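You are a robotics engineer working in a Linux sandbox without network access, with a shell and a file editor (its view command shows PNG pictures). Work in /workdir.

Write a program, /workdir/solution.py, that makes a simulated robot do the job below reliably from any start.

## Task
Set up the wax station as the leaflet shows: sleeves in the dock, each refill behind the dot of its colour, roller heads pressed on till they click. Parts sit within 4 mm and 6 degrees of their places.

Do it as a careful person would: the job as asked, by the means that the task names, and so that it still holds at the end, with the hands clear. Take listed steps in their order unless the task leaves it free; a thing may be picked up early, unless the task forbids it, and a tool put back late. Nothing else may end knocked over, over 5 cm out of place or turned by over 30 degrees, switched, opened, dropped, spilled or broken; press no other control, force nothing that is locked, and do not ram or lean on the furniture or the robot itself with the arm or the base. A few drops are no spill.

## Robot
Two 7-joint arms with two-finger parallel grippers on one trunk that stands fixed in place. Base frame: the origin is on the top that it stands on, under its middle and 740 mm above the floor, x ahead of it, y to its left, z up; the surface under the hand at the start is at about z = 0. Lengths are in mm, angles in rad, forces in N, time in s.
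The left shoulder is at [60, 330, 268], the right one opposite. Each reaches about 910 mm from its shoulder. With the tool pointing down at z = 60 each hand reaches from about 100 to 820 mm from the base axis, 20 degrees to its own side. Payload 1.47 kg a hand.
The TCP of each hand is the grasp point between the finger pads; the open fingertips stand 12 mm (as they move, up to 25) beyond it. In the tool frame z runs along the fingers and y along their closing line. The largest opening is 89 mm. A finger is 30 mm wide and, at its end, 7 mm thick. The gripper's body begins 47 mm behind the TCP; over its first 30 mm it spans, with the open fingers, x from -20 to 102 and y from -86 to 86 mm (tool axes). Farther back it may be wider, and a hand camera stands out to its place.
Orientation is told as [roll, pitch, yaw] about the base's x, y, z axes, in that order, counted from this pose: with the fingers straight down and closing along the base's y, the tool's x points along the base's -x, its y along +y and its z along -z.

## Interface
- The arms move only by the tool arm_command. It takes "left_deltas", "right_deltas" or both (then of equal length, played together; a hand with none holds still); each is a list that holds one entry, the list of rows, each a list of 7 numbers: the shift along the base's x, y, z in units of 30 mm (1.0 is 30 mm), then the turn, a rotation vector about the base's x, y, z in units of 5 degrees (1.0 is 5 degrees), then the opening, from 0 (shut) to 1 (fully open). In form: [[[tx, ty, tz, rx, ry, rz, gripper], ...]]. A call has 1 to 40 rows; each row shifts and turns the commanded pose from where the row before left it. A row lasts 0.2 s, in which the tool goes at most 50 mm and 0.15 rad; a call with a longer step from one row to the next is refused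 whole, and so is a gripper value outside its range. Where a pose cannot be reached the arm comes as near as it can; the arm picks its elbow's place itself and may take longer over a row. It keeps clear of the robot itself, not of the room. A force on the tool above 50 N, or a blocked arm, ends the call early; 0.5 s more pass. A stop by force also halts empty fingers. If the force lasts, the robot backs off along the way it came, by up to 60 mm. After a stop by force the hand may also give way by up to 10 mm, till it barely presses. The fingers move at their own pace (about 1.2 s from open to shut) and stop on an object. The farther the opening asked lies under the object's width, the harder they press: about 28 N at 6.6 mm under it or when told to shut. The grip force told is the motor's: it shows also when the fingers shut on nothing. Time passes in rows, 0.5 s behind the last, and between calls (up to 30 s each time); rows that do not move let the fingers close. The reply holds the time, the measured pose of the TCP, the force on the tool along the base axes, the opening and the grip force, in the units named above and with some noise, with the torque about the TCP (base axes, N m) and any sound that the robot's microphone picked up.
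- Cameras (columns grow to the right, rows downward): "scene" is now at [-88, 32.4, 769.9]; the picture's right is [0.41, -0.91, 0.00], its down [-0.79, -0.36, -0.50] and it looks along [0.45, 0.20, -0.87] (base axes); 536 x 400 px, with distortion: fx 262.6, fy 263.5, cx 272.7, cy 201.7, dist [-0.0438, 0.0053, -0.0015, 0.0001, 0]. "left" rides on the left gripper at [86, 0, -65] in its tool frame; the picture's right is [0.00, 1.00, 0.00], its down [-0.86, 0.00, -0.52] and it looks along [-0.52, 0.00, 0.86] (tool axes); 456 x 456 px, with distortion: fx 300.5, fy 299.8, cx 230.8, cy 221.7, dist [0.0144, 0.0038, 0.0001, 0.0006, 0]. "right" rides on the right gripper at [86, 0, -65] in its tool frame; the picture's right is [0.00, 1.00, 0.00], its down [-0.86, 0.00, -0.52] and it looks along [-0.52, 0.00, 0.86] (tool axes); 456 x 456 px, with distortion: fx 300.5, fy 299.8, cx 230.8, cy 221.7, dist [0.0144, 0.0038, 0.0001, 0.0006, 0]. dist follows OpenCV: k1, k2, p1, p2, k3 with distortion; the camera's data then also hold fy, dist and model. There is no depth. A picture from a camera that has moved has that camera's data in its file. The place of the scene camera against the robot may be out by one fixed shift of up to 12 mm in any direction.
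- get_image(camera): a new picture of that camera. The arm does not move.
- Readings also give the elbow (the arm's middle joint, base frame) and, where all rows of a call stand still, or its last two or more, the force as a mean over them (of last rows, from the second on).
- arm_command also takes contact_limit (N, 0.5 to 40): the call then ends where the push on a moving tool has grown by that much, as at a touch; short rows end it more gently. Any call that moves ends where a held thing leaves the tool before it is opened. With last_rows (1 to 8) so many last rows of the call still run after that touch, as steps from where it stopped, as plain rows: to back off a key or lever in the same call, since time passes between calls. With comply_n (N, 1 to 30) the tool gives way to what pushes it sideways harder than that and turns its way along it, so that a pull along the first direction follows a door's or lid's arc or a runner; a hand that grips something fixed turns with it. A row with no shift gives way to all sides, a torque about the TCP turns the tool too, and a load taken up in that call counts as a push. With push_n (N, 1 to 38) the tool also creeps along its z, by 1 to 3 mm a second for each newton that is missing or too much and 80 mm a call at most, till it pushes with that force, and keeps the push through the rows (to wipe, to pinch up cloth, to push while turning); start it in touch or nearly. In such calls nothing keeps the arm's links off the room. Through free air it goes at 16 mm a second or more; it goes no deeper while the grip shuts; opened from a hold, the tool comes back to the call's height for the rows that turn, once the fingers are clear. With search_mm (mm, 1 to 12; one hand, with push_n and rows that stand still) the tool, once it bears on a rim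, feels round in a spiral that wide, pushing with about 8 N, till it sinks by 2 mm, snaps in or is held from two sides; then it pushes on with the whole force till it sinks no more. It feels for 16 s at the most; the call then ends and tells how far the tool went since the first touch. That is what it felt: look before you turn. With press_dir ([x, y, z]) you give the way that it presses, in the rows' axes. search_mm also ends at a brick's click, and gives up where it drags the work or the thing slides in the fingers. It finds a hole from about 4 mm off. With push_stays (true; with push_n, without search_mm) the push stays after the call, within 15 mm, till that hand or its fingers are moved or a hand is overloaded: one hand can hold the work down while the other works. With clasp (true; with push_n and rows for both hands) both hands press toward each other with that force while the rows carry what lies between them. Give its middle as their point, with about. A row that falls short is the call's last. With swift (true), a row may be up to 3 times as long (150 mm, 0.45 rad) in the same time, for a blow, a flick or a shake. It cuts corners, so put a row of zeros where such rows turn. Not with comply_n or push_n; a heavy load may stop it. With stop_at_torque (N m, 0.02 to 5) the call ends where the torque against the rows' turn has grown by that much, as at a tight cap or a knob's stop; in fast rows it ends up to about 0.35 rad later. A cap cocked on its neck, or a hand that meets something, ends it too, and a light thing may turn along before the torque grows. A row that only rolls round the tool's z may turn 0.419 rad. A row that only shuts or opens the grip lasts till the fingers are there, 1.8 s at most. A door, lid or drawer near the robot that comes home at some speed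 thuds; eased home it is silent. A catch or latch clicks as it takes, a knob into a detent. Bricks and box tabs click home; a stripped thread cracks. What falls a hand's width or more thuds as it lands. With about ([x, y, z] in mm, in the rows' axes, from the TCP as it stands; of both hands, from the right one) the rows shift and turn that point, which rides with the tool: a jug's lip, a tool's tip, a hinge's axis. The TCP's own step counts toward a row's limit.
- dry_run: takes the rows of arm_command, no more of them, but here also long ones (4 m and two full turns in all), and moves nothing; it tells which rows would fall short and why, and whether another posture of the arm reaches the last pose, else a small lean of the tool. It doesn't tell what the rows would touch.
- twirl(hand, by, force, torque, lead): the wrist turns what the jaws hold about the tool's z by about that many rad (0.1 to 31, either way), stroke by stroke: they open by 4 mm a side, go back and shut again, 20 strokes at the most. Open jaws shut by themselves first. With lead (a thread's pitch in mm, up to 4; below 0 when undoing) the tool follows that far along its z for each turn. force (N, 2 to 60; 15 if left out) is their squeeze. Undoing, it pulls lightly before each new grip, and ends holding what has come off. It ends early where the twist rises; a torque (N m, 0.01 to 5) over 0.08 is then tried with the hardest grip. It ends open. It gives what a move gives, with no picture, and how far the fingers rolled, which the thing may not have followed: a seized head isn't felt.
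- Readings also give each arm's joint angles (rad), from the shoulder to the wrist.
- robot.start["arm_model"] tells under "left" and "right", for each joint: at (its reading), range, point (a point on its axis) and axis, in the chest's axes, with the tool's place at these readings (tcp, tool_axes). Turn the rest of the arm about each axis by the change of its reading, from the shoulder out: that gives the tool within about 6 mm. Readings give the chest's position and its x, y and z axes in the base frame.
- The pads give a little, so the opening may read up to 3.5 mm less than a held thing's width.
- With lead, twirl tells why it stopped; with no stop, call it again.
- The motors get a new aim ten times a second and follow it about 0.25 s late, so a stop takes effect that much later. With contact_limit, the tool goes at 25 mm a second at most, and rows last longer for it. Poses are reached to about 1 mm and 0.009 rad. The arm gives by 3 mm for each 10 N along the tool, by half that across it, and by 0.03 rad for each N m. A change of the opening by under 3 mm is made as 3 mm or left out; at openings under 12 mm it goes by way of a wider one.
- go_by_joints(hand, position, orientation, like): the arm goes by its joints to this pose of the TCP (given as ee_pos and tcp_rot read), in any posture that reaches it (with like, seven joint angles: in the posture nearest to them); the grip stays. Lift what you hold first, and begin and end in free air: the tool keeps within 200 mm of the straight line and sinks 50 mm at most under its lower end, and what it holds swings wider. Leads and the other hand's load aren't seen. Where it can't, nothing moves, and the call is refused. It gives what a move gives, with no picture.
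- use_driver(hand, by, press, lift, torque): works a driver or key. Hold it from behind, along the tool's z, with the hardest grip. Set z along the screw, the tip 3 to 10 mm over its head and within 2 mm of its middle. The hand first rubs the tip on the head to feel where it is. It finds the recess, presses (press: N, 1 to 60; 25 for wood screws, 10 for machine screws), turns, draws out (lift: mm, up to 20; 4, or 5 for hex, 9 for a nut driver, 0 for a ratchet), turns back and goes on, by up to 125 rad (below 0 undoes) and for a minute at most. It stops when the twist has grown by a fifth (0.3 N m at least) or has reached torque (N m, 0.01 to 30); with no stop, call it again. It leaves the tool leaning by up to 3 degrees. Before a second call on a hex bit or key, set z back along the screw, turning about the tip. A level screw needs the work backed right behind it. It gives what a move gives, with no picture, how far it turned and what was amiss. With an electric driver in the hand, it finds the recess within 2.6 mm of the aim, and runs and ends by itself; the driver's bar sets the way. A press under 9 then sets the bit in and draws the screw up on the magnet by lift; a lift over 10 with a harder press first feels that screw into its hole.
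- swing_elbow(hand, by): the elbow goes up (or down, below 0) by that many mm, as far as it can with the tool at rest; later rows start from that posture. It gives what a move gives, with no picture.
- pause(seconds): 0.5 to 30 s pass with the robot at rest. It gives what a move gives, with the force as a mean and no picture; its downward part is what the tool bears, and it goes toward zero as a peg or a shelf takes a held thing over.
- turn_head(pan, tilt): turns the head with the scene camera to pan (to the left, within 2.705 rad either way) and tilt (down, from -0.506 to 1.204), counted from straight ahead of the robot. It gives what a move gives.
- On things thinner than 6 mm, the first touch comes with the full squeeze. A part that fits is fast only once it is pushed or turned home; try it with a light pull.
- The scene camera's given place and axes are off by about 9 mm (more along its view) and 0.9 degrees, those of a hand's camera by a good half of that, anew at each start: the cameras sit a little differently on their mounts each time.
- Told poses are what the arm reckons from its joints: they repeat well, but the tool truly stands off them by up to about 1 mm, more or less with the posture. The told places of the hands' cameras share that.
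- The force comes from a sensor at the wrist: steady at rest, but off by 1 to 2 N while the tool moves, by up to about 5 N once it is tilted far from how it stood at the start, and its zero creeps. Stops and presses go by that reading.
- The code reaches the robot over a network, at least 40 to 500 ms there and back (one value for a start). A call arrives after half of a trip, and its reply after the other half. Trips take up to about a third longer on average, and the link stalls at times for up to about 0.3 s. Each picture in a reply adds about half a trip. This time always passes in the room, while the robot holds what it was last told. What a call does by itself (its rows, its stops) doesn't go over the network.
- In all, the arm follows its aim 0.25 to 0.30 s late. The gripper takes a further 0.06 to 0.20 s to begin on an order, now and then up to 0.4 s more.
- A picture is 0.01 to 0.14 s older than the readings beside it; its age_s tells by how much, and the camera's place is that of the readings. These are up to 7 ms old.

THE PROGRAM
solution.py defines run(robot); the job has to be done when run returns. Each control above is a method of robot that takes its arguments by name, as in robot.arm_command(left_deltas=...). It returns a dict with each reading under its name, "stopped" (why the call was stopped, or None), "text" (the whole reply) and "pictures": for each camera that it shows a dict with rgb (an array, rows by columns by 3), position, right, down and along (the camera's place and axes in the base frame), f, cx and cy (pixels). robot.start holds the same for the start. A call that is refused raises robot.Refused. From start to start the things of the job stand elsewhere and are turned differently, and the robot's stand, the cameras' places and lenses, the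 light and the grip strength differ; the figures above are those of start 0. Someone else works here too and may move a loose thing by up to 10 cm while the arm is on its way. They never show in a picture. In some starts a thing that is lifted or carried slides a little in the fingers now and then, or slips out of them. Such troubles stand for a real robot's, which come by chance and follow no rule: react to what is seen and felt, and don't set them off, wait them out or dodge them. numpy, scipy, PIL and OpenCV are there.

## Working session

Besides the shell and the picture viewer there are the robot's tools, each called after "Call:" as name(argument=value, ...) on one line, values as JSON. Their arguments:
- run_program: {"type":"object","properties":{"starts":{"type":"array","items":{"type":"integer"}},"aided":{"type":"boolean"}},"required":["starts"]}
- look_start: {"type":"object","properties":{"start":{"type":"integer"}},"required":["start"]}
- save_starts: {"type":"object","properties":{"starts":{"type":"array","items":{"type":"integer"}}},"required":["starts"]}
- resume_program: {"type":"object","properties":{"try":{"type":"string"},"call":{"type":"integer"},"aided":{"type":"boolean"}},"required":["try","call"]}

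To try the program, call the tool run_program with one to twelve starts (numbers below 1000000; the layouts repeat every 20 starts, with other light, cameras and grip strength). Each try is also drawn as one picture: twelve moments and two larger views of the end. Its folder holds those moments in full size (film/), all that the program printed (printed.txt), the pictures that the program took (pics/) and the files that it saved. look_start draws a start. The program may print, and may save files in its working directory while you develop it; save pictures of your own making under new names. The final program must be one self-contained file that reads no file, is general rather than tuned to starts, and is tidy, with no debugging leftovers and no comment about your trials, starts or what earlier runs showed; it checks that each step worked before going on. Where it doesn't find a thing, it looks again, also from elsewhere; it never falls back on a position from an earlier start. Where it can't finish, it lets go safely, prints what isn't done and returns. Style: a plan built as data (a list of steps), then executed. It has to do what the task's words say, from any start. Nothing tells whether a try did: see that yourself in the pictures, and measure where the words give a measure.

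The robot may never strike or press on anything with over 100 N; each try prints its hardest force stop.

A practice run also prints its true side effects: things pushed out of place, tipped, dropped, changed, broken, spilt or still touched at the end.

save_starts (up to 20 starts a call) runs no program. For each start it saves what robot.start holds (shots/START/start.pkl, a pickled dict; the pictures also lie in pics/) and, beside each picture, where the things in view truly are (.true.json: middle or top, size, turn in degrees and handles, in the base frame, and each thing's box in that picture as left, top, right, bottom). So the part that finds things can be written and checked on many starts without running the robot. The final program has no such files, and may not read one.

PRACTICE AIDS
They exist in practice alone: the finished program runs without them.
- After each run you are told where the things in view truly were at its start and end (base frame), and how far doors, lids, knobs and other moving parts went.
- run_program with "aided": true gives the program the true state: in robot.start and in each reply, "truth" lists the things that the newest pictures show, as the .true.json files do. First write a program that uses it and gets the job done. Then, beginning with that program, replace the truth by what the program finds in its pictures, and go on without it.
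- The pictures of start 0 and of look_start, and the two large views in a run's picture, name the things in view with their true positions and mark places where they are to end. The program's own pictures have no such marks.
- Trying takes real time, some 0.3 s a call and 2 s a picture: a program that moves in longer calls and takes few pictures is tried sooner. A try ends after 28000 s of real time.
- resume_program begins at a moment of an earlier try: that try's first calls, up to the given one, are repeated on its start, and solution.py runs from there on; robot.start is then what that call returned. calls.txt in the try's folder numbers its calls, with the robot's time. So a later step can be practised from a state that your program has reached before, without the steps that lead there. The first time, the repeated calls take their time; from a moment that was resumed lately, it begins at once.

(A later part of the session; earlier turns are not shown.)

```bash
cd /workdir && cat src/h_work.py
```

```text
# ---------------------------------------------------------------- the work

TRIES = 8
RIM_OFFSETS = sorted(itertools.product((0, 1.8, -1.8, 3.6, -3.6), (0, 1.9, -1.9)), key=norm)[:11]
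HARDEST_PRESS = 41


@dataclass
class Step:
    """Put a part of this kind into, or onto, what stands in this bay."""
    kind: str
    bay: int
    after: "Step" = None    # the step that brings the thing that takes the part
    part: Thing = None      # the part, once it is seen to sit there

    def __str__(self):
        return f"{self.kind} in bay {self.bay + 1}"


class Worker:
    def __init__(self, robot):
        self.left, self.right = Arm(robot, "left"), Arm(robot, "right")
        self.scene = Scene(self.left)
        self.troubles = (Setback, robot.Refused)
        self.surveyed = False

    @property
    def arm(self):
        return self.scene.arm

    @property
    def planner(self):
        return Planner(self.scene)

    def do(self, step):
        """Does one step; tells what stood in the way if it can't be done."""
        if step.after and not step.after.part:
            return f"there is no {step.after}"
        for _ in range(TRIES):
            try:
                if not self.surveyed:
                    self.clear_hands()
                    self.scene.survey()
                    self.surveyed = True
                return self.attempt(step)
            except self.troubles as trouble:
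                reason, self.surveyed = str(trouble), False
                print(f"Setback with the {step}: {reason}.")
                note("SETBACK", step, reason)  # DEV
        return reason

    def attempt(self, step):
        note("STEP", step)  # DEV
        scene = self.scene
        if not scene.parts:
            raise Setback("the dock was not found")
        parts = [p for p in scene.parts if p.kind == step.kind and not p.seated
                 and (p.kind != "refill" or p.tint == scene.dots[step.bay])]
        lost = [part for part in parts if part.pose is None]
        if lost and self.confirm(lost[0], step, clicked=False):
            return
        part = self.easiest([part for part in parts if part.pose is not None], step)
        half_turn, opening = self.fetch(part, step)
        clicked = self.insert(step, half_turn)
        self.release(opening)
        if not self.confirm(part, step, clicked):
            raise Setback(f"the {part.kind} does not sit in its place")

    def seat(self, step):
        """The pose of the step's part once it is home."""
        lift = UP * HANDLING[step.kind].seat
        if step.after:
            return step.after.part.pose @ frame(lift)
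        return self.scene.dock.pose @ frame(lift + [BAY_X[step.bay], BAY_Y, 0])

    def easiest(self, parts, step):
        """The part to take: one that is in the seat's way, or else the one with the best grasp."""
        def cost(part):
            if norm((part.middle - self.seat(step)[:3, 3])[:2]) < 60:
                return -np.inf
            way = self.planner.for_seat(part, self.seat(step))
            return way[0].cost if way else np.inf

        if not parts:
            raise Setback(f"the {step.kind} was not found")
        return min(parts, key=cost)

    def fetch(self, part, step):
        """Takes a part by its top, after standing it up in a free place if that is needed."""
        for _ in range(TRIES):
            views = self.scene.inspect(part)
            way = self.planner.for_seat(part, self.seat(step))
            if way and self.arm.reaches(way[0].tool(part.pose)):
                self.take(part, way[0], views)
                return way[1:]
            if not (self.stand_up(part, views) or self.make_room(part) or self.hand_over(part)
                    or self.stand_up(part, views, askew=True) or self.hand_over(part, askew=True)):
                raise Setback(f"neither hand can get at the {part.kind}")
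        raise Setback(f"the {part.kind} does not stay upright")

    def stand_up(self, part, views, askew=False):
        """Moves a part to a free place, upright if it can; tells whether there was a way to."""
        grasp = self.planner.to_stand_up(part, askew)
        if grasp:
            note("  STANDUP", self.arm.side, part.kind, part.pose, grasp.width, grasp.askew, tool_angles(grasp.tool(part.pose)) / DEG)  # DEV
            self.take(part, grasp, views)
            self.set_down(grasp)
            self.arm.unwind()
        return bool(grasp)

    def make_room(self, part):
        """Moves away a loose part that crowds this one; tells whether there was a way to."""
        gaps = {t: t.distance(part.body) for t in self.scene.others(part) if t in self.scene.loose}
        crowding = [t for t in sorted(gaps, key=gaps.get) if gaps[t] < 30]
        return any(self.stand_up(t, self.scene.inspect(t)) for t in crowding)

    def hand_over(self, part, askew=False):
        """Lets the right arm bring a part that the left can't get at; tells whether it could."""
        self.left.park()
        self.scene.arm = self.right
        if not self.right.camera.calibrated:
            self.scene.calibrate([])
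        done = self.stand_up(part, self.scene.inspect(part), askew)
        self.clear_hands()
        return done

    def take(self, part, grasp, views):
        """Looks once more from just before the part, grips it, checks the hold and lifts it."""
        arm, scene = self.arm, self.scene
        arm.opening = grasp.opening
        scene.in_vain.append(grasp.tool(part.pose))
        scene.travel(backed_off(grasp.tool(part.pose), 48))
        last_look = scene.picture()
        note("  hover", part.kind, *scene.measure(part, [last_look], (2, 2, 2, 0, 0, 2)))  # DEV
        if scene.measure(part, [last_look], (2, 2, 2, 0, 0, 2))[1] < STILL_THERE:
            raise Setback(f"the {part.kind} is no longer where it was")
        tilt = 0 if part.level else 3
        part.pose = scene.measure(part, views + [last_look], (3, 3, 3, tilt, tilt, 3))[0]
        tool = grasp.tool(part.pose)
        note("  grasp", part.kind, part.pose, grasp.width, grasp.opening, grasp.cost, grasp.hold[:3, 3])  # DEV
        arm.move_exactly(backed_off(tool, 38))
        if arm.feel(tool, 6) > 3:
            raise Setback(f"the fingers met something at the {part.kind}")
        arm.grip(0)
        arm.hold = shifted(grasp.hold, (inverse(arm.tool) @ tool)[:3, 3] * [1, 0, 1])
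        seen, score = fit([scene.picture()], part.shape, arm.tool @ arm.hold,
                          (4, 0.5, 0.5, 0, 0, 0.5), axes=arm.tool[:3, :3])
        off = (inverse(arm.tool) @ seen - arm.hold)[0, 3]
        note("  gripped", part.kind, arm.gap, off, score)  # DEV
        square = abs(arm.gap - grasp.width) < 3.5 and abs(off) < 4 and score > 0.25
        if not (square or grasp.askew and arm.gap > min(part.shape.size) - 3):
            arm.grip(grasp.opening)
            raise Setback(f"the fingers did not get the {part.kind} right")
        scene.in_vain.pop()
        arm.held = part
        arm.move(at_least(shifted(arm.tool, UP * 30), CRUISE), pace=15)

    def insert(self, step, half_turn):
        """Measures the seat and lowers the held part in, trying beside it if it meets the rim.
        A head is pressed on; tells whether that clicked."""
        arm, scene, entry = self.arm, self.scene, HANDLING[step.kind].entry
        base = step.after.part if step.after else scene.dock

        def over_seat(height, aside=(0, 0)):
            tool = self.seat(step) @ half_turn @ inverse(arm.hold) @ frame((*aside, 0))
            return shifted(tool, UP * height)

        def way_left():
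            return arm.at[2] - over_seat(0)[2, 3]

        for offset in RIM_OFFSETS:
            beside = over_seat(0, (-55, 0))
            view = scene.look(raised_to(beside, scene.safe_height(beside)))
            pose, score = scene.measure(base, [view], (4, 4, 0, 0, 0, 2), reach=5)
            note("  base", base.kind, pose, score, (pose - base.pose)[:2, 3])  # DEV
            if score < FOUND:
                scene.survey()
                continue
            base.pose = pose
            scene.travel(over_seat(entry + 32))
            scene.measure_slide()
            arm.move_exactly(over_seat(entry + 9, offset))
            arm.feel(over_seat(-8, offset), 10, pace=2 if step.kind == "head" else 5)
            note("  INSERT", step, offset, "left", way_left(), arm.read("wrist_force"))  # DEV
            if step.kind != "head" and way_left() > 0.7 * entry:
                arm.play([arm.row()] * 2, push_n=10, search_mm=5)
                arm.feel(shifted(arm.tool, -UP * (way_left() + 8)), 10)
                note("  SEARCHED", way_left(), arm.read("wrist_force"))  # DEV
            if step.kind == "head" and way_left() < entry - 0.5:
                if self.press():
                    return True
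                scene.measure_slide()
            if way_left() < 0.7 * entry:
                return False
            arm.move(over_seat(entry + 32, offset), pace=10)
        raise Setback(f"the {step.kind} does not go in")

    def press(self):
        """Pushes straight down, harder and harder, and eases off; tells whether it clicked."""
        arm, line = self.arm, self.arm.at
        for _ in range(25):
            if arm.clicked or arm.push > HARDEST_PRESS or arm.at[2] < line[2] - 11:
                break
            if not arm.play([arm.row(at_height(line - arm.at, -2))]):
                break
        clicked = arm.clicked
        note("  PRESS", clicked, arm.at - line, arm.read("wrist_force"))  # DEV
        for _ in range(8):
            if arm.push > 5:
                arm.play([arm.row(at_height(line - arm.at, min(0.4 * arm.push, 7)))])
        return clicked

    def release(self, opening):
        """Opens the fingers and draws them out along their length."""
        self.arm.held = None
        self.arm.grip(opening)
        self.arm.move(backed_off(self.arm.tool, 50), pace=15)

    def confirm(self, part, step, clicked):
        """Looks whether the part sits in its seat. A head that has not clicked is pressed again,
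        with the fingertips on its roller."""
        arm, scene, seat = self.arm, self.scene, self.seat(step)
        part.pose = scene.find_at(part, seat)
        if part.pose is not None and part.kind == "head" and not clicked:
            note("  FINGERTIPS")  # DEV
            arm.grip(0)
            touch = tool_pose(part.top + UP * fingertip(0), scene.dock.heading + np.pi)
            scene.travel(backed_off(touch, 20))
            arm.move_exactly(backed_off(touch, 10))
            arm.feel(backed_off(touch, -8), 6, pace=2)
            self.press()
            part.pose = scene.find_at(part, seat)
        if part.pose is None or abs(part.pose[2, 3] - seat[2, 3]) > 2.8:
            return False
        part.pose, part.seated, step.part = raised_to(part.pose, seat[2, 3]), True, part
        return True

    def set_down(self, grasp):
        """Lowers the held part onto a free place (or else where it is) and lets go."""
        arm, floor = self.arm, 0
        for place in itertools.islice(self.planner.places_for(arm.held, grasp), 3):
            self.scene.used.append(grasp.tool(place))
            if self.scene.arrives(shifted(grasp.tool(place), UP * 25)):
                floor = replace(arm.held, pose=place).bottom[2]
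                break
        for limit in (4, 8):
            if (way := arm.held.bottom[2] - floor) > 4:
                arm.feel(shifted(arm.tool, -UP * (way + 5)), limit, pace=2)
        note("  SETDOWN", arm.held.pose, tool_angles(arm.tool) / DEG, arm.read("elbow"))  # DEV
        self.release(arm.gap + 16)

    def clear_hands(self):
        """Sets down what is still held, and takes both hands away from the things."""
        arm = self.arm
        if arm.held:
            as_held = arm.held.shape.resting(arm.held.pose)
            self.set_down(Grasp(arm.hold, round(arm.gap), rest=as_held))
        elif arm.at[2] < CRUISE - 5:
            self.release(max(arm.opening, arm.gap + 4))
        arm.unwind()
        self.right.park()
        self.scene.arm = self.left
        self.left.travel(self.left.eased(raised_to(self.left.tool, 330)), CRUISE)

    def withdraw(self):
        try:
            self.clear_hands()
            self.left.park()
        except self.troubles as trouble:
            print(f"Not done: taking the hands away, because {trouble}.")


def make_plan():
    """The leaflet's order: all sleeves, then all refills, then all heads."""
    sleeves = [Step("sleeve", bay) for bay in range(len(BAY_X))]
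    refills = [Step("refill", step.bay, after=step) for step in sleeves]
    heads = [Step("head", step.bay, after=step) for step in refills]
    return sleeves + refills + heads


def run(robot):
    robot = Spy(robot)  # DEV
    worker = Worker(robot)
    robot.worker = worker  # DEV
    for step in make_plan():
        reason = worker.do(step)
        if reason:
            print(f"Not done: {step}, because {reason}.")
    worker.withdraw()
```

```bash
cd /workdir && cat src/a_head.py src/e_arm.py
```

```text
"""Sets up the wax station: sleeves into the dock, refills behind their dots, heads clicked on.

The left arm does the work; the right one only brings a part that the left can't get at. Things
are found by fitting their shapes to the edges in the pictures of the hand camera, whose mount is
first calibrated on the dock's dots. A fallen part is stood up in a free place and taken anew.
Lengths are in mm, poses are 4 x 4 matrices in the base frame. The plan is in make_plan.
"""
import collections
import contextlib
import functools
import itertools
from dataclasses import dataclass, field, replace

import cv2
import numpy as np
from scipy.optimize import least_squares
from scipy.spatial import ConvexHull
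from scipy.spatial.transform import Rotation

DEG = np.pi / 180
UP = np.array([0.0, 0.0, 1.0])


# ---------------------------------------------------------------- geometry

def frame(at=(0, 0, 0), yaw=0.0, pitch=0.0, roll=0.0):
    pose = np.eye(4)
    pose[:3, :3] = Rotation.from_euler("xyz", [roll, pitch, yaw]).as_matrix()
    pose[:3, 3] = at
    return pose


def apply(pose, points):
    return np.asarray(points, float) @ pose[:3, :3].T + pose[:3, 3]


def inverse(pose):
    return np.linalg.inv(pose)


def shifted(pose, by):
    return frame(by) @ pose


def raised_to(pose, z):
    return shifted(pose, UP * (z - pose[2, 3]))


def at_least(pose, z):
    return raised_to(pose, max(pose[2, 3], z))


def backed_off(tool, way):
    return tool @ frame((0, 0, -way))


def heading(vector):
    return np.arctan2(vector[1], vector[0])


def wrap(angle, period=2 * np.pi):
    return (angle + period / 2) % period - period / 2


def at_height(point, z):
    return np.array([point[0], point[1], z], float)


def norm(vectors):
    return np.linalg.norm(vectors, axis=-1)


def ring(length, width, radius=0.0, z=0.0, at=(0.0, 0.0)):
    """The corners of a level rectangle with rounded corners."""
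    points = []
    for k, (sx, sy) in enumerate(((1, 1), (-1, 1), (-1, -1), (1, -1))):
        for a in (k + np.linspace(0, 1, 4 if radius else 1)) * np.pi / 2:
            points.append([at[0] + sx * (length / 2 - radius) + radius * np.cos(a),
                           at[1] + sy * (width / 2 - radius) + radius * np.sin(a), z])
    return np.array(points)


class Solid:
    """A convex body spanned by rings of points."""

    def __init__(self, *rings):
        points = np.unique(np.vstack(rings).round(6), axis=0)
        hull = ConvexHull(points)
        self.low, self.high = points.min(0), points.max(0)
        self.planes = np.unique(hull.equations.round(4), axis=0)
        normal = hull.equations[:, :3]
        pairs = [(a, b) for a, others in enumerate(hull.neighbors) for b in others
                 if a < b and normal[a] @ normal[b] < 0.999]
        self.edges = np.array([points[np.intersect1d(*hull.simplices[[a, b]])] for a, b in pairs])
        self.sides = normal[np.array(pairs)]

    def outline(self, eye):
        """The silhouette and the sharp creases as seen from a point."""
        facing = np.einsum("ijk,ik->ij", self.sides, eye - self.edges[:, 0]) > 0
        sharp = np.sum(self.sides[:, 0] * self.sides[:, 1], axis=1) < 0.5
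        return self.edges[(facing[:, 0] != facing[:, 1]) | (sharp & facing.any(1))]

    def hides(self, eye, points, margin):
        """Which of the points this body, grown by a margin, hides from the eye."""
        start = self.planes[:, :3] @ eye + self.planes[:, 3] - margin
        rate = (points - eye) @ self.planes[:, :3].T
        rate[np.abs(rate) < 1e-9] = 1e-9
        cut = -start / rate
        return np.where(rate < 0, cut, 0).max(1) < np.where(rate > 0, cut, 1).min(1).clip(max=1)

    def distance(self, points):
        """How far the points are outside at the least; below 0 inside."""
        return (points @ self.planes[:, :3].T + self.planes[:, 3]).max(-1)

    @functools.cache
    def samples(self):
        """Points all through the body."""
        axes = [np.linspace(a, b, 3 + int(b - a) // 12) for a, b in zip(self.low, self.high)]
        grid = np.stack(np.meshgrid(*axes), -1).reshape(-1, 3)
        on_edges = np.linspace(self.edges[:, 0], self.edges[:, 1], 5).reshape(-1, 3)
        return np.vstack([grid[self.distance(grid) < 0.1], on_edges])


def block(length, width, bottom, top, radius=0.0, bevel=0.0, foot=0.0, at=(0.0, 0.0)):
    """An upright block with rounded corners and a bevel at its top and at its foot."""
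    levels = ((foot, bottom), (0, bottom + foot), (0, top - bevel), (bevel, top))
    return Solid(*(ring(length - 2 * cut, width - 2 * cut, max(radius - cut, 0), z, at)
                   for cut, z in levels))


def print_on_faces(length, bottom, top, depth, x=0.0):
    """A rectangle on the front face and its like on the back face, each with its normal."""
    flat = ring(length, top - bottom, at=(x, (top + bottom) / 2))
    return [(flat[:, [0, 2, 1]] + [0, side * depth / 2, 0], np.array([0, side, 0]))
            for side in (-1, 1)]




# ---------------------------------------------------------------- moving

CRUISE = 215    # from this height of the TCP on, the empty hand clears all the parts


class Setback(Exception):
    """Something was not as expected; the step starts over with a fresh look."""


class Arm:
    def __init__(self, robot, side):
        self.robot, self.side, self.reply = robot, side, robot.start
        self.mirror = 1 if side == "left" else -1
        self.shoulder = np.array([60, 330 * self.mirror, 268])
        self.first_posture = self.read("joint angles")
        self.wrist_zero = (tool_angles(self.tool)[0] - self.bearing(self.tool)
                           - self.mirror * self.first_posture[6])
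        self.camera = Camera()
        self.aim = self.coordinates(self.tool)    # where the motors are believed to aim
        self.opening = OPEN
        self.knocked = False
        self.held = None                          # the thing in the fingers
        self.hold = np.eye(4)                     # its pose in the tool's frame

    def read(self, name):
        return np.array(self.reply[f"{self.side}_{name}"], float)

    @property
    def at(self):
        return self.read("ee_pos")

    @property
    def tool(self):
        return frame(self.at, *self.read("tcp_rot")[::-1]) @ TOOL_DOWN

    @property
    def gap(self):
        return float(self.read("finger_gap"))

    @property
    def push(self):
        return self.read("wrist_force")[2]

    @property
    def clicked(self):
        heard = [line for line in self.reply["text"].splitlines() if "heard" in line]
        return any("snap" in line or "click" in line for line in heard)

    def bearing(self, tool):
        """The direction from the shoulder to the wrist."""
        return heading(apply(tool, WRIST) - self.shoulder)

    def wrist_turn(self, tool):
        """How far the wrist is turned from the middle of its range in this pose."""
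        return wrap(tool_angles(tool)[0] - self.bearing(tool) - self.wrist_zero)

    def stretch(self, tool):
        """How far out the wrist is in this pose, as a share of the arm's reach at that height."""
        wrist = apply(tool, WRIST) - self.shoulder
        return norm(wrist[:2]) / (np.sqrt(max(632 ** 2 - wrist[2] ** 2, 0)) + 72)

    def at_ease(self, tool):
        """Whether the arm can take this pose without needlessly folding up or bending over."""
        wrist = apply(tool, WRIST)
        away = at_height(wrist - self.shoulder, 0)
        at_its_foot = norm((tool[:3, 3] - self.shoulder)[:2]) < 190
        unfolded = norm(away) > 280 and wrist[0] > 130
        may_lean = (at_its_foot or unfolded) and away @ tool[:3, 2] < 0.15 * norm(away)
        return abs(self.wrist_turn(tool)) < 135 * DEG and (may_lean or lean(tool) < 17 * DEG)

    def coordinates(self, tool):
        """Place, yaw, pitch and roll, the yaw counted so that the wrist stays in its range."""
        yaw = self.bearing(tool) + self.wrist_zero + self.wrist_turn(tool)
        return np.r_[tool[:3, 3], yaw, tool_angles(tool)[1:]]

    def row(self, shift=(0, 0, 0), turn=(0, 0, 0)):
        return np.r_[np.divide(shift, 30), np.divide(turn, 5 * DEG), self.opening / OPEN].tolist()

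    def rows(self, goals, pace, swing=0.13):
        """The rows that lead through the poses, each of at most pace mm and swing rad."""
        rows, stops = [], [self.aim] + [self.coordinates(goal) for goal in goals]
        for start, end in zip(stops, stops[1:]):
            way = end - start
            count = int(0.9999 + max(norm(way[:3]) / pace, norm(way[3:]) / swing))
            path = [frame(p[:3], *p[3:]) for p in np.linspace(start, end, count + 1)]
            for a, b in zip(path, path[1:]):
                turn = Rotation.from_matrix(b[:3, :3] @ a[:3, :3].T).as_rotvec()
                rows.append(self.row((b - a)[:3, 3], turn))
        return rows

    def eased(self, tool, nearest=190):
        """The pose, shifted level till the arm is neither folded up nor stretched out in it."""
        hand, wrist = (at_height(p - self.shoulder, 0) for p in apply(tool, [(0, 0, 0), WRIST]))
        return shifted(tool, hand * max(nearest / norm(hand) - 1, 0)
                       + wrist * min(1 / self.stretch(tool) - 1, 0))

    def across(self, goal, height):
        """Poses at a height or over it that lead round the shoulder to above a goal."""
        start, end = (self.coordinates(at_least(pose, height)) for pose in (self.tool, goal))
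        count = 3 + int(max(norm((end - start)[:3]) / 150, norm((end - start)[3:]) / 0.7))
        path = np.linspace(start, end, count)
        return [self.eased(frame(p[:3], *p[3:]) @ TOOL_DOWN) for p in path]

    def route(self, goal, height):
        """The poses on the way up, across and down to a goal."""
        across = self.across(goal, height)
        return [at_least(self.tool, CRUISE), *across, at_least(goal, CRUISE), goal]

    def reaches(self, tool):
        """Whether the hand could come to this pose and rise again, with some reach to spare."""
        nearer = shifted(tool, (-10, 0, 0))
        poses = self.route(backed_off(tool, 48), 260) + [tool, nearer, at_least(nearer, CRUISE)]
        rows = self.rows(poses, 300, 0.7)[:40]
        return "fall short" not in self.robot.dry_run(**{f"{self.side}_deltas": [rows]})["text"]

    def heed(self, reply):
        """Takes in the robot's reply to a move; tells whether the move ran to its end."""
        self.reply = reply
        self.aim = self.coordinates(self.tool)
        trace(self)  # DEV
        if self.held:
            self.held.pose = self.tool @ self.hold
            if "left the tool" in reply["text"] or self.gap < min(self.held.shape.size) - 4:
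                self.held = None
                raise Setback("it slipped out of the fingers")
        return not reply["stopped"]

    def play(self, rows, **options):
        """Runs the rows; tells whether they ran to their end."""
        calls = [{f"{self.side}_deltas": [rows[i:i + 40]]} for i in range(0, len(rows), 40)]
        return all(self.heed(self.robot.arm_command(**deltas, **options)) for deltas in calls)

    def move(self, *goals, pace=40.0):
        """Moves through free air, only slowly once it has knocked on something; tells whether it
        got there."""
        caution = {"contact_limit": 12} if self.knocked else {}
        if not self.play(self.rows(goals, pace) + [self.row()], **caution):
            self.knocked = True
            raise Setback("the arm was stopped on its way")
        miss = self.aim - self.coordinates(goals[-1])
        arrived = norm(miss[:3]) < 5 and norm(wrap(miss[3:])) < 3 * DEG
        if arrived and norm(miss) < 2:    # that little is mostly play in the joints
            self.aim -= 0.6 * miss
        return arrived

    def move_exactly(self, goal, pace=10.0):
        for _ in range(3):
            self.move(goal, pace=pace)
            if norm((self.at - goal[:3, 3])[:2]) < 0.8:
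                break
        if norm(self.at - goal[:3, 3]) > 3:
            raise Setback("the arm does not reach there")

    def feel(self, goal, limit, pace=5.0):
        """Moves slowly till a touch of that many N; tells how far the goal is still away."""
        self.play(self.rows([goal], pace), contact_limit=limit)
        return norm(goal[:3, 3] - self.at)

    def grip(self, opening):
        self.opening = min(opening, OPEN)
        self.play([self.row()])

    def move_with_elbow_up(self, goal):
        arrived = self.move(goal)
        if self.read("elbow")[2] < 470:
            self.heed(self.robot.swing_elbow(hand=self.side, by=300))
        return arrived

    def travel(self, goal, height):
        """Goes up, across and down, by a higher way if need be; tells whether it got there."""
        leaning = max(lean(self.tool), lean(goal)) > 29 * DEG    # then the elbow tends to drop
        for more in (0, 70):
            route = self.route(goal, height + more)
            if all(map(self.move_with_elbow_up, route)) if leaning else self.move(*route):
                return True
        return False

    def unwind(self):
        """Brings the arm back to its first posture if its joints have wound away from it."""
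        turned = np.abs(self.read("joint angles"))
        if max(turned[0], turned[2]) > 2.3 or turned[4] > 1.7:
            place = [260, 130 * self.mirror, 360]
            self.travel(tool_pose(place, tool_angles(self.tool)[0]), 320)
            note("  UNWIND", self.at, self.read("joint angles"))  # DEV
            if self.at[2] > 330:
                with contextlib.suppress(self.robot.Refused):
                    self.heed(self.robot.go_by_joints(
                        hand=self.side, position=place, orientation=[0, 0, 90 * self.mirror * DEG],
                        like=list(self.first_posture)))

    def park(self):
        """Takes the hand out of the other arm's way."""
        place = np.array([260, 560 * self.mirror, 340])
        self.travel(tool_pose(place, 120 * self.mirror * DEG), height=340)
        if norm(self.at - place) > 40:
            raise Setback(f"the {self.side} arm does not get out of the way")


def viewpoint(target, distance, yaw, pitch):
    """The tool's pose for a look at a point past the fingers, at least from that distance."""
    tool = tool_pose(target, yaw, pitch)
    sight, camera = tool[:3, :3] @ CLEAR_SIGHT, tool[:3, :3] @ CAMERA
    distance = max(distance, (target[2] - camera[2] - CRUISE) / sight[2])
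    return shifted(tool, -distance * sight - camera)
```

```bash
cd /workdir && cat src/f_scene.py
```

```text
# ---------------------------------------------------------------- knowing where things are

WORK_AREA = ((0, -520), (720, 800))
# Rows of looks across the table: the x looked at, the distance, the hand's yaw and pitch (degrees).
SWEEPS = ((310, 430, 90, 25), (200, 380, 70, 15), (430, 420, 110, 15))
SWEEP_Y = (-250, -60, 130, 320, 510)
# Looks for a camera's mount: the point looked at (x, y from the dock), distance, yaw and pitch.
MOUNT_LOOKS = ((-20, 0, 260, 160, 0), (-20, 0, 260, 110, 28), (-110, -20, 250, 90, 0),
               (0, 70, 250, 90, 0), (0, -50, 320, 90, 0), (-20, 0, 250, 55, -10),
               (-20, 0, 300, 15, 20), (-20, 0, 250, 5, 0))
SURE, FOUND, STILL_THERE = 0.6, 0.45, 0.4    # shares of a thing's edges that the pictures show
Offer = collections.namedtuple("Offer", "score pose part")    # a place where such a part may be


class Scene:
    """The things on the table, as the arm's hand camera finds them."""

    def __init__(self, arm):
        self.arm = arm           # the arm at work
        self.dock = Thing("dock")
        self.furniture = [Thing("rack"), Thing("board"), Thing("leaflet")]
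        self.parts = []
        self.dots = []           # the tint of each bay's dot, counted from white
        self.close_looks = []    # pictures of a place where a part turned out not to be
        self.in_vain = []        # poses of the tool in which it failed to get a part
        self.used = []           # poses of the tool in which it has set a part down

    @property
    def loose(self):
        return [part for part in self.parts if not part.seated and part is not self.arm.held]

    def others(self, thing=None):
        return [t for t in [self.dock] + self.furniture + self.parts
                if t.pose is not None and t is not thing and t is not self.arm.held]

    def picture(self, past_held=True):
        arm = self.arm
        in_front = [(solid, arm.tool) for solid in finger_solids(round(arm.gap))]
        if arm.held and past_held:
            in_front += [(solid, shifted(arm.held.pose, -UP * slide))
                         for solid in arm.held.shape.solids for slide in (0, 10)]
        picture = arm.robot.get_image(camera=arm.side)["pictures"][arm.side]
        return View(picture, arm.camera, in_front)

    def safe_height(self, goal):
        """The TCP's height at which the hand and its load clear the things on the way to a goal."""
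        arm = self.arm
        body = hand_points(round(arm.gap))
        hang = [tool[2, 3] - apply(tool, hand_points(0))[:, 2].min() for tool in (arm.tool, goal)]
        if arm.held:
            body = np.vstack([body, apply(arm.hold, arm.held.shape.corners)])
            hang.append(norm(arm.held.corners - arm.at).max() + 10)
        tallest = max([DOCK_TOP] + [t.top[2] for t in self.others() if t in self.parts])
        height = max(CRUISE, tallest + 22 + max(hang))
        while any(self.crowds(apply(tool, body)) for tool in arm.across(goal, height)):
            height += 10
        return height

    def crowds(self, points):
        """Whether the points come close to anything tall."""
        return any(t.distance(points, above=150) < 20 for t in self.others())

    def arrives(self, goal):
        """Takes the hand there over all the things, feeling its way down while a part is lost;
        tells whether it got there."""
        arm, height = self.arm, self.safe_height(goal)
        if goal[2, 3] > height - 10 or all(part.pose is not None for part in self.parts):
            return arm.travel(goal, height)
        return arm.travel(at_least(goal, CRUISE), height) and arm.feel(goal, 6) < 5

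    def travel(self, goal):
        if not self.arrives(goal):
            raise Setback("the hand did not get there")

    def look(self, tool):
        """A picture from this pose over the things, or from as near it as the hand gets."""
        tool = self.arm.eased(tool, nearest=145)
        while self.crowds(apply(tool, hand_points(OPEN))):
            tool = shifted(tool, UP * 10)
        self.arm.travel(tool, self.safe_height(tool))
        return self.picture()

    def measure(self, thing, views, play=(5, 5, 0, 0, 0, 5), reach=6.0, guess=None):
        """Fits a thing to the pictures, starting where it is believed to be: pose and score."""
        guess = thing.pose if guess is None else guess
        near = [t for t in self.others(thing) if t.distance(guess[None, :3, 3], above=10) < 150]
        return fit(views, thing.shape, guess, play, near, reach)

    def colour_match(self, thing, pose, views):
        """From 0 to 1: how well the best of the pictures shows the thing's colour at a pose."""
        roller = thing.kind == "head" and pose[2, 2] > -0.7 and abs(pose[2, 0]) < 0.7
        solid, wanted = thing.shape.solids[int(roller)], BEIGE if roller else thing.tint
        middle = apply(pose, (solid.low + solid.high) / 2)
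        points = edge_pieces(Shape(thing.shape.size, [solid]), pose, middle + UP * 1e5).mean(1)
        points += (middle - points) * [1, 1, 0] * (0.1 if thing.kind == "sleeve" else 0.5)
        strength, best = norm(np.array(wanted)), 0.0
        for view in views:
            tints = view.tints(points, self.others(thing))
            if len(tints) > len(points) / 3:
                tint = np.median(tints, 0) - view.camera.white
                if strength > 0.3:
                    tint *= min(1, strength / (norm(tint) + 1e-6))
                best = max(best, np.exp(-(norm(tint - wanted) / max(0.17, 0.5 * strength)) ** 3))
        return best

    def survey(self):
        """Finds the dock and all that is loose; looks from more places while a thing is missing."""
        views, self.close_looks = self.close_looks, []
        if not self.arm.held:
            self.arm.opening = OPEN
        for (x, distance, yaw, pitch), least in zip(SWEEPS, (SURE, SURE, FOUND)):
            for y in sorted(SWEEP_Y, reverse=bool(self.arm.at[1] > 130)):
                views.append(self.look(viewpoint((x, y, 0), distance, yaw * DEG, pitch * DEG)))
            last_seen = [(part, part.pose) for part in self.loose if part.pose is not None]
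            for part in self.loose:
                part.pose = None
            if not self.find_dock(views):
                continue
            for thing in self.furniture:
                self.find_large(thing, views, self.others(thing))
            offers = [self.appraise(part, pose, views) for part, pose in last_seen]
            if self.find_parts(self.loose, views, WORK_AREA, least, offers):
                return

    def find_large(self, thing, views, known):
        """Looks all over for the dock or a piece of furniture; tells whether it was found."""
        shape, fits = thing.shape, []
        count, reach = (8, 20) if thing.kind == "leaflet" else (4, 8)
        guesses = TopMap(views, WORK_AREA, known, 4).candidates(shape, frame(), count)
        for guess, turn in itertools.product(guesses, (0, np.pi)):
            turned = guess @ frame(yaw=turn)
            pose, score = fit(views, shape, turned, (20, 20, 0, 0, 0, 6), known, reach)
            if not self.arm.camera.calibrated:    # the pictures disagree yet: each judges by itself
                body = replace(thing, pose=pose).body
                clearest = sorted(views, key=lambda view: view.sees(body).mean())[-2:]
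                score = np.mean([fit([view], shape, pose, (12, 12, 12, 0, 0, 3), known, 12)[1]
                                 for view in clearest])
            fits.append((pose, score))
        pose, score = best_fit(fits)
        note("large", thing.kind, pose, [round(float(f[1]), 2) for f in fits])  # DEV
        if score > STILL_THERE:
            thing.pose = pose
        return score > STILL_THERE

    def find_dock(self, views):
        """Tells whether the dock's place and the colours of its dots are known."""
        dock, before = self.dock, self.dock.pose
        if self.parts and self.measure(dock, views, (1, 1, 0, 0, 0, 1), reach=3)[1] > STILL_THERE:
            return True
        if not self.find_large(dock, views, []):
            return False
        for part in self.parts:
            if part.seated:
                part.pose = dock.pose @ inverse(before) @ part.pose
        if not self.parts:
            views = self.calibrate(views)
            if self.arm.camera.calibrated:
                self.read_dots(views)
        return bool(self.parts)

    def read_dots(self, views):
        """Lists the parts to seek: for each bay a sleeve, a refill like its dot, and a head."""
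        for x in BAY_X:
            seen = self.tints_on_dock(views, x) - self.arm.camera.white
            tint = tuple(np.median(seen[norm(seen) >= np.median(norm(seen))], 0))
            self.dots.append(tint)
            self.parts += [Thing("sleeve", WHITE), Thing("refill", tint), Thing("head", WHITE)]
        note("dots", np.array(self.dots).ravel())  # DEV

    def tints_on_dock(self, views, *places):
        """The tints seen at these places along the row of dots."""
        spots = [ring(6, 6, 3, DOCK_TOP, (x, DOT_Y)) for x in places]
        points = apply(self.dock.pose, np.vstack(spots))
        return np.vstack([view.tints(points, self.others(self.dock)) for view in views])

    def calibrate(self, views):
        """Looks at the dock from all round to learn the camera's mount and its white; gives the
        pictures."""
        arm = self.arm
        views = views + [self.look(viewpoint(self.dock.top + [x, y * arm.mirror, 0], distance,
                                             yaw * arm.mirror * DEG, pitch * DEG))
                         for x, y, distance, yaw, pitch in MOUNT_LOOKS]
        arm.camera.calibrated = all(self.adjust_mount(views, reach) for reach in (16, 8, 4))
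        if arm.camera.calibrated:
            arm.camera.white = np.median(self.tints_on_dock(views, -39, 39), 0)
        return views

    def adjust_mount(self, views, reach):
        """Adjusts the mount and the dock's pose till the dots agree in all the pictures."""
        dock, others, sightings = self.dock, self.others(self.dock), []
        for view in views:
            play = (reach, reach, reach / 2, 0, 0, 3)
            pose, score = fit([view], dock.shape, dock.pose, play, others, reach)
            for spot in [(x, DOT_Y, DOCK_TOP) for x in BAY_X if score > FOUND]:
                guess = pose @ frame(spot)
                dot, sure = fit([view], SHAPES["dot"], guess, (2, 2, 0, 0, 0, 0), reach=3)
                if sure > 0.7 and view.sees(apply(dot, ring(18, 18)), others).all():
                    sightings.append((view, spot, view.project(dot[:3, 3])))

        def misses(q):
            self.arm.camera.mount[:] = frame(q[:3], *q[3:6] * DEG)
            pose = dock.pose @ frame((q[6], q[7], 0), q[8] * DEG)
            errors = [view.project(apply(pose, spot)) - pixel for view, spot, pixel in sightings]
            return np.r_[np.ravel(errors), q / 30]

        best = least_squares(misses, np.zeros(9), loss="soft_l1", f_scale=0.3, x_scale="jac").x
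        note("calib", len(sightings), np.sqrt(np.mean(misses(best) ** 2)), best)  # DEV
        if np.median(np.abs(misses(best))) > 1 or len(sightings) < 8:
            self.arm.camera.mount[:] = np.eye(4)
            return False
        dock.pose = dock.pose @ frame((best[6], best[7], 0), best[8] * DEG)
        return True

    def is_taken(self, part, pose):
        """Whether something else is where the part would be in this pose."""
        others, there = self.others(part), replace(part, pose=pose)
        solid = [t for t in others if (part.kind, t.kind) != ("refill", "rack")]    # it has pockets
        return (any(norm((t.middle - there.middle)[:2]) < 21 for t in others if t in self.loose)
                or any(t.distance(there.body) < -6 for t in solid))

    def appraise(self, part, guess, views):
        """Fits a part near a guess; scores its edges, its colour and whether it can rest there."""
        others, there = self.others(part), replace(part, pose=guess)
        views, body = nearest(views, there.middle), there.body
        if not views or self.is_taken(part, guess):
            return Offer(0.0, guess, part)
        fallen = guess[2, 2] < 0.9
        tilt = 5 if fallen and part.kind == "head" else 0
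        there.pose, score = self.measure(part, views, (6, 6, 3, tilt, tilt, 6), guess=guess)
        in_sight = max(view.sees(body, others).mean() for view in views)
        score *= self.colour_match(part, there.pose, views) * min(1, in_sight / 0.5)
        afloat = there.bottom[2] > 14 and all(t.distance([there.bottom]) > 6 for t in others)
        return Offer(score * (0.9 if fallen else 1) * (0.8 if afloat else 1), there.pose, part)

    def find_parts(self, missing, views, area, least, offers):
        """Seeks parts on the table, then on things, then leaning; tells whether all were found."""
        for supports, enough in (((4,), FOUND + 0.05), ((18, 32, 46), SURE)):
            known = [t for t in self.others() if t.kind not in ("rack", "board")]
            guesses = TopMap(views, area, known, 2).guesses(missing, supports)
            offers += [self.appraise(part, guess, views) for part, guess in guesses]
            offers = self.assign(missing, offers, views, enough)
        offers += [self.appraise(part, self.with_lean(part, guess, views), views)
                   for score, guess, part in offers[-8:] if score > 0]
        self.assign(missing, offers, views, least)
        return not missing

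    def assign(self, missing, offers, views, least):
        """Gives the missing parts the best places on offer, if they score enough, and takes them
        off the list. Gives the offers that are left, the best last."""
        while True:
            wanted = {part.sort: part for part in missing}
            offers = sorted((o for o in offers if o.part.sort in wanted), key=lambda o: o.score)
            if not offers:
                return offers
            best = offers[-1]
            score, pose, part = self.appraise(wanted[best.part.sort], best.pose, views)
            if score < best.score - 0.05:    # the place has been taken meanwhile
                offers[-1] = Offer(score, pose, part)
            elif score > least - 0.1 * (part.kind == "refill"):    # a refill's edges are faint
                part.pose = pose
                missing.remove(part)
                note("found", part.kind, pose, score)  # DEV
            else:
                return offers

    def look_closely(self, part):
        """Pictures of a part from two of its corners and, if it lies, from both of its ends."""
        def strain(tool):
            return abs(self.arm.wrist_turn(tool))

        self.arm.opening = OPEN
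        yaws = part.heading + np.arange(1, 8, 2) * 45 * DEG
        corners = sorted((viewpoint(part.top, 190, yaw, 15 * DEG) for yaw in yaws), key=strain)
        tools = [viewpoint(part.top, 190, tool_angles(corners[1])[0], -5 * DEG), corners[0]]
        if part.pose[2, 2] < 0.5:
            for end in (part.pose[:, 2], -part.pose[:, 2]):
                yaws = heading(end) + np.array([-30, 30]) * DEG
                choice = [viewpoint(part.top, 210, yaw, -15 * DEG) for yaw in yaws]
                tools.append(min(choice, key=strain))
        return [self.look(tool) for tool in tools]

    def inspect(self, part):
        """Measures a loose part from near by, searching round it if need be; gives the pictures."""
        top, views = part.top, self.look_closely(part)
        scores = [self.measure(part, [view])[1] for view in views]
        note("  singly", np.array(scores))  # DEV
        if max(scores) > SURE:    # then a picture that shows nothing of it has something in the way
            views = [view for view, score in zip(views, scores) if score > STILL_THERE / 2]
        score, pose, _ = self.appraise(part, part.pose, views)
        note("  near", part.kind, pose, score)  # DEV
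        if not part.upright or score < FOUND + 0.1:
            part.pose = None
            half_turn = np.r_[0, 0, 0, np.pi * pose[:3, np.abs(pose[2, :3]).argmax()]]
            guesses = pose, nudged(pose, part.shape, half_turn)
            offers = [self.appraise(part, guess, views) for guess in guesses]
            if not self.find_parts([part], views, (top[:2] - 110, top[:2] + 110), FOUND, offers):
                self.close_looks = views
                raise Setback(f"the {part.kind} is not where it was seen")
            pose = part.pose
        part.pose = self.with_lean(part, pose, views)
        return views

    def with_lean(self, part, pose, views):
        """The pose, or a leaning one near it if that agrees clearly better with the pictures."""
        there = replace(part, pose=pose)
        pivot, views = frame(there.top, there.heading), nearest(views, there.middle)
        guesses = [pivot @ frame(**{axis: tilt * DEG}) @ inverse(pivot) @ pose
                   for axis in ("pitch", "roll") for tilt in range(-30, 31, 6)]
        leaning, score = best_fit(self.measure(part, views, (6, 6, 4, 5, 5, 5), guess=guess)
                                  for guess in guesses)
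        note("  lean", part.kind, leaning, score, score - self.measure(part, views, guess=pose)[1])  # DEV
        return leaning if score > self.measure(part, views, guess=pose)[1] + 0.06 else pose

    def find_at(self, part, seat):
        """The pose of a part that is seen in or just over its seat; else None."""
        self.arm.move(at_least(self.arm.tool, CRUISE))
        self.arm.opening = OPEN
        for turn in (90, 130):
            over = tool_pose(at_height(seat[:3, 3], CRUISE + 10), self.dock.heading + turn * DEG)
            views = [self.look(over @ frame((back, 0, 0))) for back in (-45, 35)]
            guesses = [shifted(seat, UP * lift) for lift in (0, 3, 6, 9)]
            pose, score = best_fit(self.measure(part, views, (3, 3, 3, 0, 0, 3), 4, guess)
                                   for guess in guesses)
            note("  CHECK", part.kind, pose, (pose - seat)[:3, 3], score, self.colour_match(part, pose, views))  # DEV
            right_colour = part.kind != "refill" or self.colour_match(part, pose, views) > 0.3
            if score > FOUND and right_colour:
                return pose
        return None

    def measure_slide(self):
        """Looks how far the held part has slid up or down between the fingers."""
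        arm, part, view = self.arm, self.arm.held, self.picture(past_held=False)
        guesses = [shifted(part.pose, -UP * slide) for slide in range(-12, 31, 3)]
        pose, score = best_fit(fit([view], part.shape, guess, (0.5, 0.5, 2, 0, 0, 0.5), reach=3,
                                   axes=arm.tool[:3, :3]) for guess in guesses)
        note("  slide", (pose - part.pose)[:3, 3], score, part.kind, raised_to(part.pose, pose[2, 3]))  # DEV
        if score > STILL_THERE:
            part.pose = raised_to(part.pose, pose[2, 3])
            arm.hold = inverse(arm.tool) @ part.pose
```

```bash
cd /workdir && cat dev/lay.py; echo -----; cat dev/plan3.py; echo ----; cat dev/sh.sh; cat dev/t23.py; ls runs | tail; tail -5 solution.py
```

```text
# practice fixture: gently lays some parts on the table, then runs the normal plan
def put(worker, g, place):
    arm = worker.arm; part = arm.held
    worker.scene.travel(shifted(place @ inverse(arm.hold), UP * 25))
    arm.feel(shifted(arm.tool, -UP * 30), 4, pace=2); worker.release(arm.width + 16)

def lay(worker, rng, kind, which, area):
    global SPARE_SPOTS
    S = worker.scene; keep = SPARE_SPOTS
    parts = [p for p in S.parts if p.kind == kind and p.pose is not None and p.upright]
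    part = parts[rng.integers(len(parts))]; P = worker.planner
    up = HANDLING[kind].fallen[which][2, :3]
    G = [g for g in turning_grasps(kind, False) if np.allclose(np.abs(g.rest[2, :3]), np.abs(up), atol=0.06)]
    note("LAY begin", kind, which)
    views = S.inspect(part); g = P.to_stand_up(part)
    place = g and next((p for p in itertools.islice(P.places_for(part, g), 30) if any(P.reached(part, p, G))), None)
    if place is None: return note("LAY no place", kind)
    worker.take(part, g, views); put(worker, g, place)
    for stage in (0, 1):
        views = S.inspect(part)
        try:
            if stage: SPARE_SPOTS = [(*s, 0) for s in rng.uniform(*area, (80, 2)) if min(norm(s - (60, 330)), norm(s - (60, -330))) > 160]
            for g in itertools.islice(P.reached(part, part.pose, G), 4):
                places = list(itertools.islice((p for p in P.free_places(part, g) if worker.arm.reaches(g.tool(p))), 1 + 8 * stage))
                if places: break
            else: return note("LAY none", kind)
        finally: SPARE_SPOTS = keep
        place = places[rng.integers(len(places))]
        if stage and globals().get("LEAN"):
            rack, board = S.furniture[:2]; H = part.shape.size[2]
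            for _ in range(300):
                base, edge, z, out = ((S.dock, -46, 46, -1), (S.dock, -46, 46, -1), (rack, 60, 30, 1), (S.dock, 46, 46, 1))[rng.integers(4)]
                a = base.heading + out * np.pi / 2 + rng.uniform(-0.5, 0.5); d = np.array([np.cos(a), np.sin(a), 0])
                at = apply(base.pose, (rng.uniform(-100, 100), edge, z)) + d * (H / 2 - rng.uniform(10, 17))
                p = frame(at, a - heading(g.rest[:, 2]) + np.pi * rng.integers(2)) @ g.rest
                body = apply(p, part.shape.solids[0].samples())
                if all(t.distance(body) > 3 for t in S.others(part) if t is not base) and P.room(part, p, g)[0] >= 6 and worker.arm.reaches(g.tool(p)):
                    place = p; break
        worker.take(part, g, views); put(worker, g, place)
    note("LAY done", kind, place)

def run(robot):
    robot = Spy(robot); worker = Worker(robot); robot.worker = worker
    rng = np.random.default_rng(int(abs(robot.start["left_ee_pos"][0]) * 100) + SEED)
    worker.clear_hands(); worker.scene.survey()
    for kind in KINDS:
        try:
            if kind == "far":
                worker.left.park(); worker.scene.arm = worker.right; worker.scene.calibrate([])
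                lay(worker, rng, "refill", 1, ((300, -400), (450, -350)))
                worker.clear_hands(); worker.right.camera = Camera()
            else: lay(worker, rng, kind, int(rng.random() < 0.7), ((120, -300), (420, 300)))
        except worker.troubles as t:
            note("LAY SETBACK", t); worker.clear_hands(); worker.scene.survey()
    for step in make_plan():
        reason = worker.do(step)
        if reason: print(f"Not done: {step}, because {reason}.")
    worker.withdraw()
-----
def cases(seed, n):
    rng = np.random.default_rng(seed); out = []
    while len(out) < n:
        kind = ("head", "head", "refill", "sleeve")[rng.integers(4)]
        turns = (frame(), *HANDLING[kind].fallen, HANDLING[kind].fallen[1]); k = rng.integers(kind != "head", len(turns))
        pose = frame((*rng.uniform((-20, -420), (190, 480)), 0), rng.uniform(0, 7)) @ SHAPES[kind].resting(turns[k])
        b = Thing(kind, pose=pose).body[:, :2]
        if min(norm(b - c).min() - r for c, r in (((60, 330), 66), ((60, -330), 66), ((0, 0), 60))) > 0: out.append((kind, k, pose))
    return out
def run(robot):
    robot = Spy(robot); worker = Worker(robot); robot.worker = worker; S = worker.scene
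    C = cases(int(robot.start["left_ee_pos"][0] * 10), 70); R = [[] for _ in C]
    for arm, other in ((worker.left, worker.right), (worker.right, worker.left)):
        other.park(); S.arm = arm
        arm.travel(tool_pose((260, 60 * arm.mirror, 330), 90 * DEG * arm.mirror), 340)
        memo, real = {}, arm.reaches
        arm.reaches = lambda t: memo[t.tobytes()] if t.tobytes() in memo else memo.setdefault(t.tobytes(), real(t))
        for (kind, k, pose), r in zip(C, R):
            part = scene_from(S, LAYOUTS[13], dict(sleeve=2, refill=4, head=8)[kind]); part.pose = pose
            P = worker.planner
            v = 0 if min(r, default=3) == 0 or any(any(P.reached(part, pose, turning_grasps(kind, u))) for u in (False, True)) else 1 if P.to_stand_up(part, True) else 2 if any(P.reached(part, pose, askew_grasps(part))) else 3
            r.append(v)
            if len(r) == 2: note("CASE", kind, k, part.middle[:2].round(), round(part.heading / DEG), *r)
----
l(){ awk -F'[# ]' -v a=$2 -v b=$3 '$2>=a && $2<=b' runs/$1/log.txt | cut -c1-200; echo; }
t(){ awk -F'[# ]' -v a=$2 -v b=$3 '$2>=a && $2<=b' runs/$1/trace.txt | python3 -c "
import sys,re
for l in sys.stdin:
    a,b=l.rstrip().rsplit('[',1); print(re.sub(r'\.\d\d','',a)+'['+b)"; echo; }
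import glob,sys,re,cv2,numpy as np,collections
im=np.full((520,1500,3),255,np.uint8); P=lambda x,y:(int(800-1.5*y),int(400-1.5*x))
for c,r in(((60,330),63),((60,-330),63),((0,0),57)): cv2.circle(im,P(*c),int(r*1.5),(0,0,0),1)
n=collections.Counter()
for f in glob.glob(f'runs/{sys.argv[1]}_*/log.txt'):
    for l in open(f):
        if 'CASE' not in l: continue
        w=l.replace('[','').replace(']','').split(); kind,k=w[2],int(w[3]); x,y,h=map(float,w[4:7]); v=min(map(int,w[7:9])); n[kind,v]+=1
        col=[(0,160,0),(255,100,0),(0,170,255),(0,0,255)][v]; d=np.array([np.cos(np.radians(h)),np.sin(np.radians(h))])*10
        cv2.line(im,P(x-d[0],y-d[1]),P(x+d[0],y+d[1]),col,3); cv2.putText(im,kind[0]+str(k),P(x,y-4),0,.5,col,1)
print(sorted(n.items())); cv2.imwrite('pics/a.png',im)
035_start214
035_start215
035_start216
035_start217
035_start218
035_start219
036_start17
037_start17
038_start13
038_start33
            part = scene_from(S, LAYOUTS[13], dict(sleeve=2, refill=4, head=8)[kind]); part.pose = pose
            P = worker.planner
            v = 0 if min(r, default=3) == 0 or any(any(P.reached(part, pose, turning_grasps(kind, u))) for u in (False, True)) else 1 if P.to_stand_up(part, True) else 2 if any(P.reached(part, pose, askew_grasps(part))) else 3
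            r.append(v)
            if len(r) == 2: note("CASE", kind, k, part.middle[:2].round(), round(part.heading / DEG), *r)
```

Call:
run_program(starts=[13,33], aided=true)

```text
start 13: the program ran to its end; ended at 1163 s after 1951 calls; force stops 0; side effects: none; picture: runs/039_start13/film.png
truly, at the start (base frame, mm): wax heater dock middle [322.0, 139.0, 23.0], turned -96.0 degrees; heater sleeve middle [320.0, 508.0, 56.0], turned -90.0 degrees; honey wax refill middle [360.0, -140.0, 66.0], turned -90.0 degrees; heater sleeve middle [320.0, 420.0, 56.0], turned -90.0 degrees; aloe wax refill middle [360.0, -212.0, 66.0], turned -90.0 degrees; heater sleeve middle [320.0, 332.0, 56.0], turned -90.0 degrees; berry wax refill middle [360.0, -68.0, 66.0], turned -90.0 degrees; roller head middle [280.0, -60.0, 21.0], turned -90.0 degrees; roller head middle [295.0, -142.0, 21.0], turned -77.0 degrees; roller head middle [280.0, -220.0, 21.0], turned -90.0 degrees; wax station leaflet middle [588.0, 165.0, 133.0], turned -92.0 degrees; wax refill board middle [320.0, -140.0, 15.0], turned -90.0 degrees; heater sleeve board middle [320.0, 420.0, 3.0], turned -90.0 degrees
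truly, at the end (base frame, mm): wax heater dock middle [322.0, 139.0, 23.0], turned -96.0 degrees; heater sleeve middle [320.0, 508.0, 56.0], turned -90.0 degrees; honey wax refill middle [360.0, -140.0, 66.0], turned -90.0 degrees; heater sleeve middle [320.0, 420.0, 56.0], turned -90.0 degrees; aloe wax refill middle [360.0, -212.0, 66.0], turned -90.0 degrees; heater sleeve middle [320.0, 332.0, 56.0], turned -90.0 degrees; berry wax refill middle [360.0, -68.0, 66.0], turned -90.0 degrees; roller head middle [280.0, -60.0, 21.0], turned -90.0 degrees; roller head middle [295.0, -142.0, 21.0], turned -77.0 degrees; roller head middle [280.0, -220.0, 21.0], turned -90.0 degrees; wax refill board middle [320.0, -140.0, 15.0], turned -90.0 degrees; heater sleeve board middle [320.0, 420.0, 3.0], turned -90.0 degrees

start 33: the program ran to its end; ended at 717 s after 1368 calls; force stops 0; side effects: none; picture: runs/039_start33/film.png
truly, at the start (base frame, mm): wax heater dock middle [322.0, 139.0, 23.0], turned -96.0 degrees; heater sleeve middle [320.0, 508.0, 56.0], turned -90.0 degrees; honey wax refill middle [360.0, -140.0, 66.0], turned -90.0 degrees; heater sleeve middle [320.0, 420.0, 56.0], turned -90.0 degrees; aloe wax refill middle [360.0, -212.0, 66.0], turned -90.0 degrees; heater sleeve middle [320.0, 332.0, 56.0], turned -90.0 degrees; berry wax refill middle [360.0, -68.0, 66.0], turned -90.0 degrees; roller head middle [280.0, -60.0, 21.0], turned -90.0 degrees; roller head middle [295.0, -142.0, 21.0], turned -78.0 degrees; roller head middle [280.0, -220.0, 21.0], turned -90.0 degrees; wax station leaflet middle [588.0, 165.0, 133.0], turned -92.0 degrees; wax refill board middle [320.0, -140.0, 15.0], turned -90.0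 degrees
truly, at the end (base frame, mm): wax heater dock middle [322.0, 139.0, 23.0], turned -96.0 degrees; heater sleeve middle [320.0, 508.0, 56.0], turned -90.0 degrees; honey wax refill middle [360.0, -140.0, 66.0], turned -90.0 degrees; heater sleeve middle [320.0, 420.0, 56.0], turned -90.0 degrees; aloe wax refill middle [360.0, -212.0, 66.0], turned -90.0 degrees; heater sleeve middle [320.0, 332.0, 56.0], turned -90.0 degrees; berry wax refill middle [360.0, -68.0, 66.0], turned -90.0 degrees; roller head middle [280.0, -60.0, 21.0], turned -90.0 degrees; roller head middle [295.0, -142.0, 21.0], turned -78.0 degrees; roller head middle [280.0, -220.0, 21.0], turned -90.0 degrees; wax refill board middle [320.0, -140.0, 15.0], turned -90.0 degrees; heater sleeve board middle [320.0, 420.0, 3.0], turned -90.0 degrees
```

```bash
cd /workdir && python3 dev/t23.py 039
```

```text
[(('head', 0), 63), (('head', 1), 13), (('head', 2), 5), (('head', 3), 2), (('refill', 0), 27), (('refill', 1), 2), (('refill', 3), 2), (('sleeve', 0), 23), (('sleeve', 1), 2), (('sleeve', 3), 1)]
```

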